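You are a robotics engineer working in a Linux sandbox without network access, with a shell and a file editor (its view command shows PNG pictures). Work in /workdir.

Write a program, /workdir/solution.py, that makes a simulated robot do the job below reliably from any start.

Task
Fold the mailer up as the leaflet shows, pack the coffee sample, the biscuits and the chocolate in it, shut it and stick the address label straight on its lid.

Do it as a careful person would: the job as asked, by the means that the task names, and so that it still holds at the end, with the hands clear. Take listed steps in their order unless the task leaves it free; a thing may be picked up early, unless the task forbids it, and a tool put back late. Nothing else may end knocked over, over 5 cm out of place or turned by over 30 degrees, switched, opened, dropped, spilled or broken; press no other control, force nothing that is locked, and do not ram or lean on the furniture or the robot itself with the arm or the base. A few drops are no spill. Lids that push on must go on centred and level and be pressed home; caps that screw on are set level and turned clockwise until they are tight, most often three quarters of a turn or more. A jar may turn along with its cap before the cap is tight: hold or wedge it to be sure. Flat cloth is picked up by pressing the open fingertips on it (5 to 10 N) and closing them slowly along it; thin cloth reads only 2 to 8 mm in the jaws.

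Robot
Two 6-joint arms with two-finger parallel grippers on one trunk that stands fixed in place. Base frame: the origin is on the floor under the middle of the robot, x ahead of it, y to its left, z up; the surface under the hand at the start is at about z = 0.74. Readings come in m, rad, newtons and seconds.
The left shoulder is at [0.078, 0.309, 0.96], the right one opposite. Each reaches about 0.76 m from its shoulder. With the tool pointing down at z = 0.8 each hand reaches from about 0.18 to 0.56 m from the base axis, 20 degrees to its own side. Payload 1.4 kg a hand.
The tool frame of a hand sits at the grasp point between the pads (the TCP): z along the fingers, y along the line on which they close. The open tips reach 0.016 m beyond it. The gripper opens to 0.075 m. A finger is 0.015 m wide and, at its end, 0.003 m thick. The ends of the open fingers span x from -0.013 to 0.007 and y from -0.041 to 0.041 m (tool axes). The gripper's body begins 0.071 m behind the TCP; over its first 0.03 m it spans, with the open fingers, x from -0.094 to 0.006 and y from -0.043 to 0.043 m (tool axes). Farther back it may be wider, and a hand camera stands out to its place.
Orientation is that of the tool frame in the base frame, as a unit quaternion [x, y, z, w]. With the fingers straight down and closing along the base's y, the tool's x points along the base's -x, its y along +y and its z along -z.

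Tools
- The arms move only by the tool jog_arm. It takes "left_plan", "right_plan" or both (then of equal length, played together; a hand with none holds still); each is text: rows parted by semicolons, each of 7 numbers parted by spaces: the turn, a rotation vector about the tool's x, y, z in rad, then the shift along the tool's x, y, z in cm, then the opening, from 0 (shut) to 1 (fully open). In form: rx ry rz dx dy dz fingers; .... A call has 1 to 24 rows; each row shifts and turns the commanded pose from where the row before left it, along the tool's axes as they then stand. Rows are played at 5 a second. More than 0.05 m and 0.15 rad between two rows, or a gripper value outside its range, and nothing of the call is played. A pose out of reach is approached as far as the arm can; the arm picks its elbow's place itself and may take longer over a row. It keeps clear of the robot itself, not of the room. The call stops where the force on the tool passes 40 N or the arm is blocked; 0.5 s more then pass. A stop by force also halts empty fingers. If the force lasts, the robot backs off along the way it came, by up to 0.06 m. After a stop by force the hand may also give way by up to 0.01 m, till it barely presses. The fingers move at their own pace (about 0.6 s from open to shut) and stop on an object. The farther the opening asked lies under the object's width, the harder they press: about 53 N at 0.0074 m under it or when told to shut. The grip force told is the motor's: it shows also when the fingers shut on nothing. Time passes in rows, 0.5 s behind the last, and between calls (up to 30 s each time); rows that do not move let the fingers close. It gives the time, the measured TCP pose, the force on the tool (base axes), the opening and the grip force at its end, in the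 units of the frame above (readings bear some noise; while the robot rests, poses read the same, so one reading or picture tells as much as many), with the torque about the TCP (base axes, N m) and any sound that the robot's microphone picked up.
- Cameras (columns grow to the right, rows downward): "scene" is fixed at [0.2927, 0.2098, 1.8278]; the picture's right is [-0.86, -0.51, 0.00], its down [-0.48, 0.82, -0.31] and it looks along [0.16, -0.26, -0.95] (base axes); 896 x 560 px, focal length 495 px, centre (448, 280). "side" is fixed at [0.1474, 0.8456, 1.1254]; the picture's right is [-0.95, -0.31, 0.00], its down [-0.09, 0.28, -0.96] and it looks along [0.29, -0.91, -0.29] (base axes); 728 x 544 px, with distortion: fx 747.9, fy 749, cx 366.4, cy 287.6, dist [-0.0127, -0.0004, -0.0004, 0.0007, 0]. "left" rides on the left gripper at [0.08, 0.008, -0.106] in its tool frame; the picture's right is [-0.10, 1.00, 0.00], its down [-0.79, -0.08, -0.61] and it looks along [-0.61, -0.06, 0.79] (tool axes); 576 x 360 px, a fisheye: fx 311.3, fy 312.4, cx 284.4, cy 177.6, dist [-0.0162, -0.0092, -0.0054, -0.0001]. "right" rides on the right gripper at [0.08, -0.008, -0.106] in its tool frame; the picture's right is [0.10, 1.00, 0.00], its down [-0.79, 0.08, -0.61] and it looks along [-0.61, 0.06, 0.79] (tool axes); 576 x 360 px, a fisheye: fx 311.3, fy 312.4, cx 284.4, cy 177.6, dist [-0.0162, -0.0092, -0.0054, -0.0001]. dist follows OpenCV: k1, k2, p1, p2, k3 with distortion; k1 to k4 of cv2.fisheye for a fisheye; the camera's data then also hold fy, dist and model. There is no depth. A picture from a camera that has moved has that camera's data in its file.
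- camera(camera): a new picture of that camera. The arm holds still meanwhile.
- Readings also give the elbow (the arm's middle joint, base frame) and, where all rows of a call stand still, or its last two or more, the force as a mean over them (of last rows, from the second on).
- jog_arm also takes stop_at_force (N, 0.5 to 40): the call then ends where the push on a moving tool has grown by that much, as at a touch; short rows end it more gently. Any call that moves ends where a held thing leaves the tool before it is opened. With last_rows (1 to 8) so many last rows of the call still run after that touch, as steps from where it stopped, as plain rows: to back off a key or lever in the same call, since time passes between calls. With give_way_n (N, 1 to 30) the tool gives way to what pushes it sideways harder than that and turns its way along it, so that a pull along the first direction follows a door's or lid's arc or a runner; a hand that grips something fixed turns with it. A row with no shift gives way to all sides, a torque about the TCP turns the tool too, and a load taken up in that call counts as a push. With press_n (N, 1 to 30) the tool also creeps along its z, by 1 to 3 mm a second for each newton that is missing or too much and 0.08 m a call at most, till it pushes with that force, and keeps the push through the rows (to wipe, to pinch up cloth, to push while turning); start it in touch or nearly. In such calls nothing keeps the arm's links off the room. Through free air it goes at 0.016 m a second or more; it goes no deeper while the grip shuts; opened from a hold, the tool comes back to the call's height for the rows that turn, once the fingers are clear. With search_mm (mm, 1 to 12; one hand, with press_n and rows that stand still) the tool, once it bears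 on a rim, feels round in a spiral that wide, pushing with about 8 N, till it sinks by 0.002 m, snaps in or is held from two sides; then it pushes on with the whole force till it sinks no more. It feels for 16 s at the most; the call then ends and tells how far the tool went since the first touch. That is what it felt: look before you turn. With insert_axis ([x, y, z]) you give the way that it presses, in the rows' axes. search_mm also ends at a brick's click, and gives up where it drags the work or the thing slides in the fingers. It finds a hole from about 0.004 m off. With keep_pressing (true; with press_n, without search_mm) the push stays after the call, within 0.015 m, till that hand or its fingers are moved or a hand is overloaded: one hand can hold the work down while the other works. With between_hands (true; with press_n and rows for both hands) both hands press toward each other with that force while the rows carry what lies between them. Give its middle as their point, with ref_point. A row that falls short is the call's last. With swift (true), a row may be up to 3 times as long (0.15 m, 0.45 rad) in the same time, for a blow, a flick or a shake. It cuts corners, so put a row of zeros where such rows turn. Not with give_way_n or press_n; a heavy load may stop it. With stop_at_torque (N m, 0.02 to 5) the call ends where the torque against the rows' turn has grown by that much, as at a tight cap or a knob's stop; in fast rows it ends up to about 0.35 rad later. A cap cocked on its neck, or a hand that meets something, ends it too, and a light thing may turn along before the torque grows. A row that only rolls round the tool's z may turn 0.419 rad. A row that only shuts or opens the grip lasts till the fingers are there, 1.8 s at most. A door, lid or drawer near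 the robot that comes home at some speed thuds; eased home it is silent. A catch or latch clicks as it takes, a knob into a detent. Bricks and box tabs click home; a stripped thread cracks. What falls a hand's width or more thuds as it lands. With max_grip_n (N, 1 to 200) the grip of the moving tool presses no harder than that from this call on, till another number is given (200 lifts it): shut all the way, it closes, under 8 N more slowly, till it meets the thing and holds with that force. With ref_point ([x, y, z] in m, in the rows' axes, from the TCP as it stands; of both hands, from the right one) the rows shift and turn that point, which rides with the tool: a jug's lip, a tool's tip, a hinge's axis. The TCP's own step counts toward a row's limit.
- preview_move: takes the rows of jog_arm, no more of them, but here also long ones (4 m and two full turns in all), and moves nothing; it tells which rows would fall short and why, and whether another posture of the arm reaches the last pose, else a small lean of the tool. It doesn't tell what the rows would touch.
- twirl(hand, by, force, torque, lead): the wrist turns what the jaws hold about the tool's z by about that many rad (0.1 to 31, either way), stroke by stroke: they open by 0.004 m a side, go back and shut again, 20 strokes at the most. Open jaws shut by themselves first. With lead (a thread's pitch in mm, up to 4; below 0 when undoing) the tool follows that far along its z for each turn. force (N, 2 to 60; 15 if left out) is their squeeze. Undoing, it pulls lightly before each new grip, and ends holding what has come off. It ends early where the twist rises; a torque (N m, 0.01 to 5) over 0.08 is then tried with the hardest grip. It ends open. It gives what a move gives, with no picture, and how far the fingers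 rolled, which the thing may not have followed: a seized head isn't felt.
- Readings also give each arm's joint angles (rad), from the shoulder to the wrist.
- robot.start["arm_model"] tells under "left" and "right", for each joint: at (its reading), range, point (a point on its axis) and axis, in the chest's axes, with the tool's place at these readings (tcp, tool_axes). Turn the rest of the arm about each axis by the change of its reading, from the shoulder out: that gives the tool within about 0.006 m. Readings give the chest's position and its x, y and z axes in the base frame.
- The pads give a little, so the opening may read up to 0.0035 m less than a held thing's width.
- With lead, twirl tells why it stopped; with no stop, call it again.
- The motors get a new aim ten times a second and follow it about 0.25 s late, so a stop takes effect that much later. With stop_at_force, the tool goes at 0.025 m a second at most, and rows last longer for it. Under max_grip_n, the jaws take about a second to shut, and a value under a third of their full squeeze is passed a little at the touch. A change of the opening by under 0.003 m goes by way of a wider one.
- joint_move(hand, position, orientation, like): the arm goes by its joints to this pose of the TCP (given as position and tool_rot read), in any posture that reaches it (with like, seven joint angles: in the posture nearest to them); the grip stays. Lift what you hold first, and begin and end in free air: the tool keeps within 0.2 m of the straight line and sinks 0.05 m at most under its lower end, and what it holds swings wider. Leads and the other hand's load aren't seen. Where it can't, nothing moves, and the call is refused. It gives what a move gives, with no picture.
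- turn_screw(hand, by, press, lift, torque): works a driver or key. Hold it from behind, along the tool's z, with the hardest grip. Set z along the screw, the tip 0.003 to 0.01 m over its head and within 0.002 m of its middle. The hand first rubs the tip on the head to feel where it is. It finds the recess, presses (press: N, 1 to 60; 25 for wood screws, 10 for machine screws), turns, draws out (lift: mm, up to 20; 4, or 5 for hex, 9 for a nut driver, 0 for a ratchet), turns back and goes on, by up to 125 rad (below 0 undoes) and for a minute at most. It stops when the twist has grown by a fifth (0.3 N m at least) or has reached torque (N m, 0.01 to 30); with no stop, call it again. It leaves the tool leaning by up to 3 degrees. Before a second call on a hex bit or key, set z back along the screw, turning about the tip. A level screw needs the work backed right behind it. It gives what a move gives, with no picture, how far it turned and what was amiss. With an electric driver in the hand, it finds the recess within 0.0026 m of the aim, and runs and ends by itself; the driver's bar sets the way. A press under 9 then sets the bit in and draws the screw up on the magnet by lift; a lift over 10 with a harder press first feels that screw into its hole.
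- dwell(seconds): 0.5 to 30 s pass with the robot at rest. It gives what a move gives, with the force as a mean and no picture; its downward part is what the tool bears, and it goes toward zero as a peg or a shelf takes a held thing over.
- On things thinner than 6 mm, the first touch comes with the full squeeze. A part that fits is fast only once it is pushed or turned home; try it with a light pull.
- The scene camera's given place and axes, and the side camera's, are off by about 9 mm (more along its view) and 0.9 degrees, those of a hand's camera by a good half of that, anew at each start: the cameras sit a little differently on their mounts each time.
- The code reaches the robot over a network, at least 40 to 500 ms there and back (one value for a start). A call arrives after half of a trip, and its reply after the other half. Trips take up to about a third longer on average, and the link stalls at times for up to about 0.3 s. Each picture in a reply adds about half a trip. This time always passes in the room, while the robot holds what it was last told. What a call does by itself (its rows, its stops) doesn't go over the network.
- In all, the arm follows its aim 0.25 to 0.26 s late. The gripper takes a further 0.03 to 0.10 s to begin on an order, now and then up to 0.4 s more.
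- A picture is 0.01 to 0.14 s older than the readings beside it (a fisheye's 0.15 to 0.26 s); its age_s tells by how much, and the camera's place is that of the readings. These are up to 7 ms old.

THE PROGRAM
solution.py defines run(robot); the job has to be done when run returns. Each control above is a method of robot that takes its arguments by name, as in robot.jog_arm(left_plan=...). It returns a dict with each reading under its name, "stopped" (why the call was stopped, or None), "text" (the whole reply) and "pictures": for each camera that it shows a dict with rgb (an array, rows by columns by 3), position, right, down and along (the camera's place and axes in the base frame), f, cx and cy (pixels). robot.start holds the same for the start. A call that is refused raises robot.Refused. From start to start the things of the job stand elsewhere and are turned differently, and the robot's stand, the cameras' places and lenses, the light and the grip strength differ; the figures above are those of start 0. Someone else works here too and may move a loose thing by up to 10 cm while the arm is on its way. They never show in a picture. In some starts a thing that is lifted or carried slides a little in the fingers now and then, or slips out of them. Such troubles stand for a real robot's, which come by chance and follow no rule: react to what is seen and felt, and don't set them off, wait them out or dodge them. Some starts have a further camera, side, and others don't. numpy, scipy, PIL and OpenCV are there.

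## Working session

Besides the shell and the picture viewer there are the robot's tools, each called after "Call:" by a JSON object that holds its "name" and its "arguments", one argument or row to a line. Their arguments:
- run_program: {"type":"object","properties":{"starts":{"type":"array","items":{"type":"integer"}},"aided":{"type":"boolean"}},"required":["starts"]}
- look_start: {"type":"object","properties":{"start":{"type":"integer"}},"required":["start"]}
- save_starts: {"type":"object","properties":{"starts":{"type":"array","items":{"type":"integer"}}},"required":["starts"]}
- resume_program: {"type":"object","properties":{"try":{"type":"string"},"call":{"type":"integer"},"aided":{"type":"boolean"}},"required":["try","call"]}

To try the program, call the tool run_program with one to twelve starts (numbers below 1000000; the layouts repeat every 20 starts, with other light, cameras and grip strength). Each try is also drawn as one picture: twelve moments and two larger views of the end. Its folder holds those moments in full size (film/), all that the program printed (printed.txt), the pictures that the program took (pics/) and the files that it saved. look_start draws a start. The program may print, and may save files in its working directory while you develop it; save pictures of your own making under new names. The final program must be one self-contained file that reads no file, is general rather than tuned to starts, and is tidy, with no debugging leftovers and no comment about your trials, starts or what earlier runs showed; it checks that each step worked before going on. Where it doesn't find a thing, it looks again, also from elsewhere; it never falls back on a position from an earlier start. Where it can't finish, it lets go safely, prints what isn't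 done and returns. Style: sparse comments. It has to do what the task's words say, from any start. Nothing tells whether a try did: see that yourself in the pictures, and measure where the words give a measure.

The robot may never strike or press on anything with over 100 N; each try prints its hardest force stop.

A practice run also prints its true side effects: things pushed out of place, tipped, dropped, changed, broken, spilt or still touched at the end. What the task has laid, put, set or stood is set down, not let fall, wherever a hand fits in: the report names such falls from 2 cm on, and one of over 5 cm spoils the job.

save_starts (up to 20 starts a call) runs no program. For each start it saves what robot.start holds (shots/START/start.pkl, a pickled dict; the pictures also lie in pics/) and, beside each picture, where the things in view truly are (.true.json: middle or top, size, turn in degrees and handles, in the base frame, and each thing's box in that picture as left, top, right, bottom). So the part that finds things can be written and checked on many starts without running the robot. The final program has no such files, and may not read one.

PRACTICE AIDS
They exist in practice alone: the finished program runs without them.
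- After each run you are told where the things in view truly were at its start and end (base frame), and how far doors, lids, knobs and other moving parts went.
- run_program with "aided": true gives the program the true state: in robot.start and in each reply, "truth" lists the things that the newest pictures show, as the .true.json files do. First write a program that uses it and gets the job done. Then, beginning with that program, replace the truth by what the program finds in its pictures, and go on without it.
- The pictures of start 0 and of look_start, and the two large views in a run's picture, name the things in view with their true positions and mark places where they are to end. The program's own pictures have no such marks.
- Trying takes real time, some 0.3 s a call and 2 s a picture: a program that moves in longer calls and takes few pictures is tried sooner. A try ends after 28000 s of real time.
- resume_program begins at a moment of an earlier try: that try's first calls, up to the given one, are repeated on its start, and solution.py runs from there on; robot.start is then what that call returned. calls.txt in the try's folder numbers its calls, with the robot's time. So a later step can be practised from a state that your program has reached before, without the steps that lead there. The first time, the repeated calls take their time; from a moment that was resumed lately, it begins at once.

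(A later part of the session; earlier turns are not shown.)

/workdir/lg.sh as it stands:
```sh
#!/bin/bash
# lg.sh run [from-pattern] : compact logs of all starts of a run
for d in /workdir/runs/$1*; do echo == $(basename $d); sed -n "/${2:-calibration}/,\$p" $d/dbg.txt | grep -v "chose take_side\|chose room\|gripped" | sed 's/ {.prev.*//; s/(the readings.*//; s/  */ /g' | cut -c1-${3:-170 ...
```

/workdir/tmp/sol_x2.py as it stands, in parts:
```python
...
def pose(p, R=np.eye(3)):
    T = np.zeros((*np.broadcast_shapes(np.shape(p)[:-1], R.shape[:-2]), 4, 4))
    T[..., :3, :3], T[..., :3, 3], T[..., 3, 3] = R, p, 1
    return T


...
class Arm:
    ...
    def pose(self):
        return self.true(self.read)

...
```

```bash
cd /workdir; ./lg.sh 080_start37 "." 180 | grep -v "see.*) err \[[-0-9. ]*\] [-0-9.]* [0-9/]* $"
```

```text
== 080_start37
[43] calibration [6, 6] 0.85
[44] CHECKPOINT cal t=88 real=134 pics=14
[48] chose fold_back_ear 0 left left lack 0.0
[73] see (0.334 -0.035 -12) err [ 0.1 -0. ] -0.1 488/530 Lbear=25/24 
[99] over l tip [88.9 42.7 9.8] miss [-1. -8. 0.3] w 0.0 f [1. 4. 6.]
[105] see (0.334 -0.035 -12) err [ 0.3 -0. ] -0.1 570/591 Lbear=97/97 
[105] CHECKPOINT fold_back_ear_left_left t=174 real=328 pics=30
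[106] chose fold_back 0 (0.345 -0.030 0) lack 0.0
[146] see (0.344 -0.032 -0) err [0.2 0.8] 0.3 746/787 Lbear=97/90 
[168] see (0.344 -0.033 -0) err [0.3 0.1] 0.5 607/669 Lbear=97/90 
[193] see (0.344 -0.032 -0) err [0.2 0.5] 0.5 553/643 Rbear=20/20 Lbear=97/90 
[216] see (0.344 -0.032 -0) err [0.2 0.7] 0.4 609/653 Lbear=97/90 
[220] over r tip [ 88.7 -43.7 8.3] miss [-1.3 7.4 -1.2] w 0.2 f [-5. -4. 6.]
[226] see (0.344 -0.032 -0) err [0.4 0.4] 0.4 569/593 Rbear=98/96 Lbear=97/90 
[236] chose swing_back_wall 0 left lack 0.0
[248] see (0.344 -0.033 -0) err [0.3 0.1] 0.5 527/565 Lbear=97/90 
[258] see (0.342 -0.030 -1) err [ 0.1 -0.8] 0.3 554/621 back=50/50 Rbear=98/90 Lbear=97/90 
[293] see (0.337 -0.032 -2) err [ 0.5 -0.3] 0.0 650/767 back=42/40 lid=-3/0 Lbear=97/90 Rbear=98/90 
[293] CHECKPOINT fold_back t=407 real=793 pics=55
[294] chose fold_front 1 (0.375 -0.035 0) left lack 1.5
[301] see (0.337 -0.032 -2) err [ 0.4 -0.5] 0.0 452/519 Lbear=97/90 Rbear=98/90 
[322] see (0.375 -0.038 0) err [ 0.2 -0.1] -0.1 724/842 back=42/40 Lbear=97/90 Rbear=98/90 
[334] see (0.375 -0.039 0) err [ 0.1 -0.3] 0.0 363/424 Lbear=97/90 Rbear=98/90 
[342] see (0.379 -0.034 0) err [-10.1 -1.2] -0.0 408/553 floor=35 back=39/38 Rbear=98/90 Lbear=97/90 tilt 37
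[370] see (0.378 -0.032 -0) err [-0.3 -0.5] -0.4 902/1083 front=39/37 floor=-2 Lfear=-0/0 Rfear=2/0 Lbear=97/90 Rbear=98/89 
[390] see (0.377 -0.031 -0) err [-0.5 -0.1] -0.5 445/589 Rbear=98/89 Lbear=97/90 
[396] over l tip [-11.2 37.2 26.9] miss [ -4.3 -12.4 15.5] w 0.0 f [-10. 4. 26.]
[402] see (0.377 -0.031 -0) err [-0.6 0. ] -0.5 612/759 front=96/93 floor=-1 Lfear=-43/-43 Rfear=-43/-43 Rbear=98/89 Lbear=97/90 
[421] see (0.377 -0.031 -0) err [-0.8 -0.3] -0.4 596/726 Lfear=89/89 front=89/87 Rbear=98/89 
[421] plan work sweep_ear right lack 2.7 right front ear choice 0
[447] see (0.378 -0.031 -0) err [-0. -0.1] -0.5 612/722 Rbear=98/89 
[447] plan work sweep_ear right lack 2.7 right front ear choice 0
[471] see (0.378 -0.031 -0) err [-0.4 0.3] -0.6 672/799 Rfear=90/89 front=89/87 Rbear=98/89 
[479] CHECKPOINT fold_front_left t=714 real=1344 pics=84
[480] chose fold_side 0 (0.378 -0.031 -0) left lack 1.2
[491] see (0.378 -0.031 -0) err [-0.2 -0.3] -0.4 601/693 Rbear=98/89 
[508] see (0.378 -0.031 -1) err [ 0. -0.7] -0.0 644/735 back=91/90 Louter=0 Ltop=0 Linner=0 Rbear=98/89 
[537] see (0.379 -0.031 -2) err [0.2 1.7] 0.3 479/598 back=90/90 Louter=47 Ltop=41/44 Linner=3/2 Rbear=98/89 
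[553] seat 0 l tip [19.3 87.3 19. ] miss [ 4.8 -3.9 7.2] w 18.1 f [-0. 1. 20.]
[558] STOPPED stopped in row 2 (left hand): the held thing left the tool; the commanded pose is now the measured one
[563] TEXT heard: click, click
[563] seat 2 l tip [15.1 93.8 15.6] miss [0.6 2.6 3.8] w 9.0 f [-4. 2. 25.]
[571] see (0.380 -0.030 -2) err [2.4 1.1] -0.2 215/427 Louter=89/90 Ltop=78/82 Linner=98/98 Rbear=98/90 Lbear=97/90 
[574] see (0.380 -0.030 -2) err [2. 0.8] -0.3 271/360 Ltop=76/82 Lbear=97/90 Rbear=97/90 WIDE
[574] see (0.378 -0.030 -2) err [0.4 0.9] -0.0 289/358 Lbear=97/90 Rbear=98/90 WIDE
[588] see (0.379 -0.029 -1) err [-0. 0.9] -0.4 878/951 back=84 front=86 lid=-2 Rbear=98/90 
[588] CHECKPOINT fold_side_left t=877 real=1681 pics=102
[589] chose fold_side 1 (0.390 -0.035 0) right lack 1.8
[599] see (0.379 -0.030 -1) err [0.3 0.4] -0.4 418/468 Lbear=97/90 
[618] see (0.390 -0.036 -0) err [0.7 0. ] -0.5 676/742 back=84/83 Router=-0 Rtop=1 Rinner=1 Lbear=97/90 Rbear=98/90 
[646] see (0.390 -0.037 -0) err [ 0.1 -0.8] 0.4 502/602 back=84/84 Router=47 Rtop=42/41 Rinner=-1/2 Lbear=97/90 
[662] TEXT heard: click, click
[662] seat 2 r tip [ 12.4 -90.6 13.4] miss [-2.6 0.6 0.7] w 8.9 f [-2. 1. 20.]
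[670] see (0.392 -0.037 0) err [ 1.2 -1.1] -0.2 334/388 Router=89/90 Rtop=80/85 Rinner=99/94 Lbear=97/90 Rbear=98/90 
[682] see (0.393 -0.037 0) err [ 1.6 -0.3] -0.1 762/847 back=85 front=86 lid=-2 Rtop=80/85 Rbear=98/90 
[682] CHECKPOINT fold_side_right t=1002 real=1889 pics=117
[683] chose pack 0 (0.345 -0.035 0) lack 0.0
[695] see (0.393 -0.038 0) err [ 1.9 -1.3] 0.0 324/362 Lbear=97/90 
[723] see (0.346 -0.036 -0) err [ 1.7 -0.7] 0.6 549/619 back=85/84 Lbear=97/90 
[726] chose stow 1 biscuits left False lack 0.2
[727] chose stow 0 biscuits left False lack 0.0
[767] see (0.346 -0.037 0) err [ 1.9 -1.5] 1.0 154/165 Rtop=80/85 Lbear=97/90 
[781] laid l tip [-3.6 2.1 6.6] miss [-3.6 2.1 -0.3] w 49.2 f [-4. 5. 7.]
[787] see (0.345 -0.037 -0) err [ 2.4 -0.4] 0.7 388/426 Rtop=80/85 Lbear=97/90 
[794] see (0.345 -0.036 0) err [2.3 0.9] 0.8 653/731 Rtop=80/85 Rbear=98/90 
[796] chose stow 1 chocolate left False lack 0.2
[797] chose stow 0 chocolate left False lack 0.0
[834] see (0.345 -0.038 -0) err [ 2.5 -0.8] 0.7 176/185 Rtop=80/85 Rbear=98/90 
[852] laid l tip [-2.6 1.5 21.4] miss [-2.6 1.5 0.4] w 43.8 f [-1. 1. 6.]
[858] see (0.346 -0.038 -0) err [ 2.6 -1. ] -0.3 392/431 Rtop=80/85 
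[865] see (0.345 -0.036 0) err [2.5 0.7] -0.1 654/719 Rtop=80/85 Rbear=98/90 
[866] chose stow 1 coffee sample left True lack 0.2
[867] chose stow 2 coffee sample left True lack 0.4
[931] see (0.347 -0.038 0) err [ 3.1 -1.3] 1.0 197/203 Rtop=80/85 Lbear=97/90 
[946] laid l tip [-1.9 1.7 36.9] miss [-1.9 1.7 -0.1] w 53.7 f [ 4. -6. 4.]
[952] see (0.347 -0.038 0) err [ 3. -1.2] 0.9 396/441 Rtop=80/85 
[959] see (0.346 -0.036 0) err [2.4 0.7] 0.8 663/713 Rtop=80/85 Rbear=98/90 
[959] CHECKPOINT pack t=1316 real=2400 pics=166
[960] chose finish 0 (0.346 -0.036 0) lack 0.9
[971] see (0.348 -0.037 0) err [ 3.9 -0. ] 1.2 292/306 Rtop=80/85 Rbear=98/90 
[993] see (0.346 -0.036 0) err [2. 0.4] -0.1 465/499 lid=-2/-1 Rtop=80/85 Rbear=98/90 
[1004] wing l tip [ 67.9 67.7 122. ] miss [-3.1 3.2 -5.3] w 4.8 f [-2. 0. 1.]
[1011] see (0.344 -0.040 1) err [ 3.7 -0.6] 0.3 532/594 Lwing=95/95 lid=-3/-1 tuck=3/1 Lbear=97/90 
[1022] see (0.345 -0.040 0) err [ 3.9 -0.2] 0.2 247/262 Rtop=80/85 Lbear=97/90 Rbear=98/90 
[1038] see (0.344 -0.040 1) err [ 2.7 -0.8] 0.7 311/326 lid=-4/-0 Lbear=97/90 Rtop=80/85 
[1051] wing r tip [ 70.6 -65.4 121.8] miss [-2.2 -1. -5.3] w 5.2 f [ 2. -0. 1.]
[1058] see (0.342 -0.037 -0) err [ 2.7 -0.2] -0.5 313/360 Rwing=94/96 lid=-5/-2 tuck=6/4 Rtop=80/85 Rbear=98/90 
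[1069] chose bend_tuck 0 left lack 0.0
[1081] see (0.341 -0.037 -1) err [2.4 0.1] -0.8 291/331 Lbear=97/90 
[1108] CHECKPOINT bend_tuck_left t=1528 real=2803 pics=185
[1111] see (0.340 -0.039 -1) err [ 0.1 -0.8] 0.0 522/640 lid=-4/-2 tuck=47/47 Lbear=97/90 
[1111] chose shut_lid 0 left lack 0.0
[1122] see (0.342 -0.039 -2) err [ 1.7 -1.2] -0.8 121/167 Rtop=80/85 Lbear=97/90 Rbear=98/90 
[1149] see (0.327 -0.030 -2) err [-1.1 0.8] -0.0 306/330 lid=70/70 tuck=17/50 back=84/84 Rtop=80/85 Rbear=98/90 
[1149] chose shut_lid 0 left lack 0.0
[1162] see (0.324 -0.030 -2) err [-1.5 0.1] -0.2 241/305 tuck=17/53 lid=70/52 Rtop=80/85 
[1164] CRASH TimeoutError('stage too long') ['shut_and_label:2174', 'attempt:2155', 'finish:2148', 'close:1877', 'until:1294', '<lambda>:1877', 'shut_lid:1973', 'approach:1333', 'g
[1164] END real=2945 pics=195
```

```bash
cd /workdir; cat > lg.sh <<'EOF'
#!/bin/bash
# lg.sh run [from-pattern] [width] : compact logs of all starts of a run
for d in /workdir/runs/$1*; do echo == $(basename $d); sed -n "/${2:-calibration}/,\$p" $d/dbg.txt | grep -v "chose take_side\|chose room\|gripped" | sed -E 's/ \{.(prev|came).*//; s/\(the readings.*//; s/; the commanded pose.*//; s/ [LR]bear=(9[0-9]|100)\/(89|90)//g; s/ [LR]top=80\/8[0-9]//g; s/  */ /g; s/\[ /[/g; s/ \]/]/g; s/ $//' | grep -vE "see.*\) err \[-?[0-2]\.[0-9]? -?[0-2]\.[0-9]?\] -?[01]\.[0-9] [0-9/]*$" | cut -c1-${3:-170}; done
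EOF
./lg.sh 080_start21 "CHECKPOINT fold_back " 200 | tail -32; ./lg.sh 080_start24 "CHECKPOINT fold_front" 200 | head -34
```

```text
== 080_start21
[264] CHECKPOINT fold_back t=437 real=888 pics=55
[265] chose fold_front 1 (0.375 -0.035 0) left lack 3.0
[304] see (0.372 -0.040 0) err [-0.5 -0.9] -0.6 662/856 back=40/40
[324] see (0.372 -0.038 1) err [-9.1 -0.3] -0.1 285/441 floor=35 back=47/39 tilt 36
[355] see (0.373 -0.037 1) err [0.1 -0.5] -0.1 775/1092 front=29/37 floor=5 Lfear=2/0 Rfear=-6/0 back=47/40
[375] see (0.374 -0.038 1) err [0.4 -0.9] 0.1 360/507 back=47/40 front=29/37 Rfear=-6/0
[381] over l tip [-13.3 49.7 23.9] miss [-6. -0.7 12.6] w 0.0 f [-8. 4. 28.]
[387] see (0.374 -0.037 1) err [0.4 -0.5] -0.1 402/574 front=87/94 floor=4 Lfear=-42/-43 Rfear=-42/-43 back=47/40
[387] plan work sweep_ear left lack 3.2 left front ear choice 0
[406] see (0.371 -0.037 0) err [-1.9 -0.3] -0.3 485/718 Lfear=88/87 front=79/84 back=47/40
[406] plan work sweep_ear right lack 3.0 right front ear choice 0
[431] see (0.372 -0.037 1) err [-1.3 -0.6] 0.2 358/594 back=47/40
[431] plan work sweep_ear right lack 3.0 right front ear choice 0
[455] see (0.372 -0.037 1) err [-0.8 -0.] 0.1 355/740 Rfear=90/90 front=75/81 back=47/40
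[458] see (0.371 -0.037 1) err [-1.1 -0.8] 0.2 443/690 front=75/81 Rtop=-5/-0 WIDE
[458] see (0.372 -0.037 1) err [-0.5 -0.3] 0.0 565/736 WIDE
[458] see (0.373 -0.038 1) err [0.7 -1.8] 0.4 320/592 back=87/40 front=1/81 Louter=57/0 Ltop=44/0 Rfear=-3/90 WIDE
[460] CRASH TimeoutError('stage too long') ['fold_up:2166', 'attempt:2155', 'fold_front:1528', 'clear:1403', 'park:1326', 'go:1320', 'move:783', 'play:742', 'call:714', 'call:2222']
[460] END real=1553 pics=87
== 080_start24
[454] CHECKPOINT fold_front_right t=700 real=1327 pics=81
[455] chose fold_side 0 (0.399 -0.099 0) left lack 0.1
[466] see (0.400 -0.099 0) err [1.8 0.1] 0.3 520/685 Lbear=97/88
[486] see (0.399 -0.097 0) err [1.5 -0.7] 0.5 546/619 back=88/88 Louter=1 Ltop=-1 Linner=-0 Lbear=97/88
[510] see (0.400 -0.097 -0) err [1.1 1.2] -0.1 303/432 back=88/88 Louter=46 Ltop=43/30 Linner=11/15
[526] seat 0 l tip [14.6 90.8 14.7] miss [0.2 -0.4 3.1] w 9.0 f [-1. -1. 18.]
[534] seat 0 l tip [10.6 92.1 12.3] miss [-3.7 0.9 0.8] w 8.8 f [-2. -1. 24.]
[542] seat 0 l tip [8.2 92.2 9.3] miss [-6.1 1. -2.3] w 8.9 f [2. -3. 26.]
[553] see (0.401 -0.096 -0) err [1.2 0.9] -0.3 217/278 Louter=51/52 Ltop=41/37 Linner=66/71
[557] see (0.401 -0.096 -0) err [1.5 0.8] -0.4 227/284 back=88 Louter=51/52 Ltop=39/37 Linner=69/71
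[568] STOPPED stopped in row 21 (left hand): the held thing left the tool
[573] seat 0 l tip [8.8 91.1 13.6] miss [-5.6 -0. 2.] w 9.1 f [-1. 1. 19.]
[581] seat 0 l tip [5.8 92.5 10.5] miss [-8.6 1.3 -1.1] w 8.6 f [0. -1. 23.]
[589] seat 0 l tip [4. 92.5 8.5] miss [-10.4 1.3 -3.1] w 8.4 f [-2. 0. 27.]
[600] see (0.405 -0.096 -2) err [2.7 0.3] -0.7 267/326 Louter=49/52 Ltop=42/33 Linner=66/73
[604] see (0.405 -0.096 -2) err [3. 0.5] -0.7 267/325 back=88 Louter=50/52 Ltop=40/33 Linner=68/73
[617] seat 0 l tip [8.5 91. 13.1] miss [-5.9 -0.2 1.6] w 9.1 f [-6. 4. 20.]
[625] seat 0 l tip [7.7 90.8 11.1] miss [-6.6 -0.4 -0.4] w 9.2 f [-1. -0. 21.]
[633] seat 0 l tip [5. 91.5 10.3] miss [-9.3 0.3 -1.2] w 8.3 f [-1. -2. 25.]
[644] see (0.406 -0.095 -2) err [2.9 0.3] -0.8 227/297 Louter=46/52 Ltop=46/37 Linner=67/73
[648] see (0.406 -0.094 -2) err [2.6 0.6] -0.8 224/289 back=88 Louter=47/52 Ltop=45/37 Linner=70/73
[661] seat 0 l tip [11.2 91.2 14.1] miss [-3.1 -0. 2.6] w 8.1 f [-1. 1. 19.]
[669] seat 0 l tip [8.5 91.4 13.2] miss [-5.8 0.2 1.6] w 8.6 f [-4. 3. 25.]
[677] seat 0 l tip [4.7 93.7 6.9] miss [-9.7 2.5 -4.6] w 8.8 f [-3. -1. 28.]
[688] see (0.404 -0.094 -0) err [3.8 -5.1] -0.0 138/244 Louter=90/71 Ltop=80/23 Linner=99/92 Rfear=89/84 tilt 1
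[691] see (0.404 -0.092 -1) err [3.7 -2.9] -0.8 173/242 Louter=93/71 Ltop=80/23 Linner=99/92 WIDE tilt 1
[691] see (0.400 -0.094 0) err [0.5 -4.6] 0.2 157/235 Ltop=45/23 Linner=71/92 WIDE tilt 1
[692] CRASH TimeoutError('stage too long') ['fold_up:2168', 'attempt:2155', 'fold_side:1656', 'until:1294', 'act:1648', 'move:783', 'play:742', 'call:714', 'call:2222']
[692] END real=1999 pics=114
```

```bash
cd /workdir; ./lg.sh 080_start26 "CHECKPOINT fold_front" 200 | head -30;  ./lg.sh 080_start31 "CHECKPOINT fold_front" 230 | tail -42
```

```text
== 080_start26
[499] CHECKPOINT fold_front_left t=657 real=1381 pics=90
[500] chose fold_side 0 (0.373 -0.031 -1) left lack 0.5
[528] see (0.374 -0.031 -1) err [2.8 -0.9] 0.1 522/674 back=91/92 Louter=-1 Ltop=1 Linner=1
[557] see (0.373 -0.032 -2) err [2.7 -0.] -0.2 490/667 back=90/91 Louter=44 Ltop=44/32 Linner=1/11
[573] seat 0 l tip [14. 92.8 17.] miss [-0.1 1.6 6.1] w 9.3 f [-5. 1. 20.]
[581] seat 0 l tip [11. 94.4 18.7] miss [-3. 3.2 7.7] w 8.4 f [-7. 4. 27.]
[589] seat 0 l tip [7.6 96.7 10.7] miss [-6.4 5.5 -0.3] w 9.0 f [0. 0. 26.]
[600] see (0.375 -0.030 -2) err [3.1 0.8] -0.8 267/373 Louter=51/51 Ltop=43/39 Linner=61/68
[604] see (0.377 -0.030 -2) err [5.2 0.8] -1.1 270/373 back=90 Louter=51/51 Ltop=40/39 Linner=65/68
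[611] STOPPED stopped in row 19 (left hand): the held thing left the tool
[616] seat 0 l tip [11.8 92.9 24.1] miss [-2.2 1.7 13.1] w 8.6 f [-8. 2. 26.]
[624] seat 0 l tip [12.3 94.4 15.6] miss [-1.7 3.2 4.6] w 8.7 f [-6. 2. 27.]
[632] force {'l': array([-7., 3., 31.])} move
[632] seat 0 l tip [10. 96.8 17.3] miss [-4. 5.6 6.3] w 8.5 f [-7. 3. 31.]
[643] see (0.380 -0.028 -3) err [5. 0.9] -1.7 284/389 Louter=49/51 Ltop=47/39 Linner=62/69
[647] see (0.380 -0.028 -3) err [5.2 1.] -1.7 280/387 back=90 Louter=50/51 Ltop=46/39 Linner=63/69
[661] seat 0 l tip [15.7 92.3 26.8] miss [1.7 1.1 15.9] w 8.4 f [-5. 2. 24.]
[669] seat 0 l tip [11.4 92.3 16.] miss [-2.6 1.1 5.] w 9.5 f [-0. 1. 22.]
[677] force {'l': array([-8., 3., 31.])} move
[677] seat 0 l tip [9.1 96.2 19.3] miss [-4.9 5. 8.4] w 8.9 f [-8. 3. 31.]
[688] see (0.385 -0.027 -5) err [6.6 1.] -1.5 283/408 Louter=49/52 Ltop=45/32 Linner=62/72 Rbear=97/87
[692] see (0.385 -0.027 -5) err [6.5 1.] -1.4 277/408 back=91 Louter=49/52 Ltop=44/32 Linner=63/72 Rbear=97/87
[706] seat 0 l tip [19.3 89.6 18.3] miss [5.3 -1.6 7.4] w 9.2 f [-1. 0. 18.]
[714] seat 0 l tip [14.3 92. 16.] miss [0.3 0.8 5.1] w 9.7 f [-2. 0. 23.]
[722] force {'l': array([-7., 4., 30.])} move
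[722] seat 0 l tip [9.2 95. 17.1] miss [-4.8 3.8 6.1] w 8.7 f [-7. 4. 30.]
[733] see (0.388 -0.026 -7) err [6.3 1.3] -1.2 278/410 Louter=49/52 Ltop=45/33 Linner=63/73 Rbear=97/86 Rfear=89/84
[737] see (0.388 -0.027 -7) err [6.1 1.] -1.2 276/410 back=90 Louter=49/52 Ltop=45/33 Linner=63/73 Rbear=97/86 Rfear=89/84
[752] seat 0 l tip [19.8 89.3 24.1] miss [5.8 -1.9 13.2] w 8.7 f [-3. 2. 20.]
[724] see (0.384 0.001 -3) err [0.7 0.3] -0.5 296/353 Router=88/90 Rtop=77/84 Rinner=97/95 Lfear=85/90
[736] see (0.384 0.001 -3) err [1. 0.6] -0.7 671/768 back=85 front=87 lid=-1 Rtop=77/84
[736] CHECKPOINT fold_side_right t=992 real=2017 pics=126
[737] chose pack 0 (0.345 -0.035 0) lack 1.1
[775] see (0.345 -0.036 -0) err [2.3 1.1] -0.5 419/521 back=85/84
[778] chose stow 0 coffee sample left False lack 0.0
[779] chose stow 0 coffee sample left False lack 0.0
[790] MISHAP the coffee sample is not packed the coffee sample is not to be seen
[795] see (0.344 -0.036 0) err [1.8 0.7] -0.2 626/726 Rtop=77/84
[796] chose stow 0 coffee sample left False lack 0.0
[805] MISHAP the coffee sample is not packed the coffee sample is not to be seen
[810] see (0.345 -0.036 0) err [1.8 0.6] -0.2 612/705 Rtop=77/84
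[811] chose stow 0 coffee sample left False lack 0.0
[822] MISHAP the coffee sample is not packed the coffee sample is not to be seen
[827] see (0.345 -0.036 0) err [1.8 0.6] -0.2 612/715 Rtop=77/84
[828] chose stow 0 coffee sample left False lack 0.0
[832] MISHAP the coffee sample is not packed the coffee sample is not to be seen
[837] see (0.345 -0.036 0) err [1.8 0.6] -0.1 610/697 Rtop=77/84
[838] chose stow 0 coffee sample left False lack 0.0
[849] MISHAP the coffee sample is not packed the coffee sample is not to be seen
[854] see (0.345 -0.036 0) err [1.8 0.7] -0.2 630/723 Rtop=77/84
[854] STAGE FAILED the coffee sample is not packed (the coffee sample is not to be seen)
[857] see (0.344 -0.036 -0) err [1. 0.9] -0.4 652/729 back=84 lid=1 front=87 Louter=89 Linner=98 Router=89/90 Rtop=84/84 Rinner=100/95 tuck=-1 Lfear=86 Lbear=95 Lwing=0/0 Rfear=82/90 Rbear=103/90 Rwing=-1/0
[857] chose pack 0 (0.344 -0.036 -0) lack 1.1
[860] chose stow 0 coffee sample left False lack 0.0
[861] chose stow 0 coffee sample left False lack 0.0
[873] MISHAP the coffee sample is not packed the coffee sample is not to be seen
[878] see (0.344 -0.036 -0) err [1. 0.9] -0.5 675/776 Rfear=82/90 Rbear=103/90
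[879] chose stow 0 coffee sample left False lack 0.0
[891] MISHAP the coffee sample is not packed the coffee sample is not to be seen
[896] see (0.344 -0.036 -0) err [1. 0.9] -0.5 683/787 Rfear=82/90 Rbear=103/90
[897] chose stow 0 coffee sample left False lack 0.0
[906] MISHAP the coffee sample is not packed the coffee sample is not to be seen
[911] see (0.344 -0.036 -0) err [1. 0.9] -0.5 666/773 Rfear=82/90 Rbear=103/90
[912] chose stow 0 coffee sample left False lack 0.0
[923] MISHAP the coffee sample is not packed the coffee sample is not to be seen
[928] see (0.344 -0.036 -0) err [1. 0.9] -0.5 683/785 Rfear=82/90 Rbear=103/90
[929] chose stow 0 coffee sample left False lack 0.0
[940] MISHAP the coffee sample is not packed the coffee sample is not to be seen
[945] see (0.344 -0.036 -0) err [1. 0.9] -0.5 680/780 Rfear=82/90 Rbear=103/90
[945] CRASH Failed('the coffee sample is not packed (the coffee sample is not to be seen)') ['fill:2171', 'attempt:2161', 'pack:1755', 'until:1304']
[945] END real=2462 pics=201
```

```bash
cd /workdir; ls; wc -l src/*.py; cat src/MODULES; cat b.sh
```

```text
__pycache__
b.sh
d.sh
dev.py
fake.py
lg.sh
mont.py
pics
runs
shots
solution.py
src
start0
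tmp
    34 src/bot0.py
   118 src/calib.py
   171 src/core.py
    98 src/devh.py
   339 src/fold.py
   257 src/job.py
   198 src/label.py
   136 src/lid.py
   101 src/model.py
   122 src/pack.py
   249 src/rig.py
   212 src/see.py
   192 src/space.py
   103 src/track.py
    22 src/x0.py
    19 src/x1.py
     3 src/x2.py
    10 src/x3.py
    16 src/x4.py
  2400 total
src/core.py src/model.py src/see.py src/track.py src/rig.py src/space.py src/calib.py src/job.py src/fold.py src/pack.py src/lid.py src/label.py
#!/bin/bash
# build a development solution.py from the modules and an experiment
cd /workdir; cat $(cat src/MODULES) src/devh.py src/$1.py > solution.py; python3 -m py_compile solution.py
```

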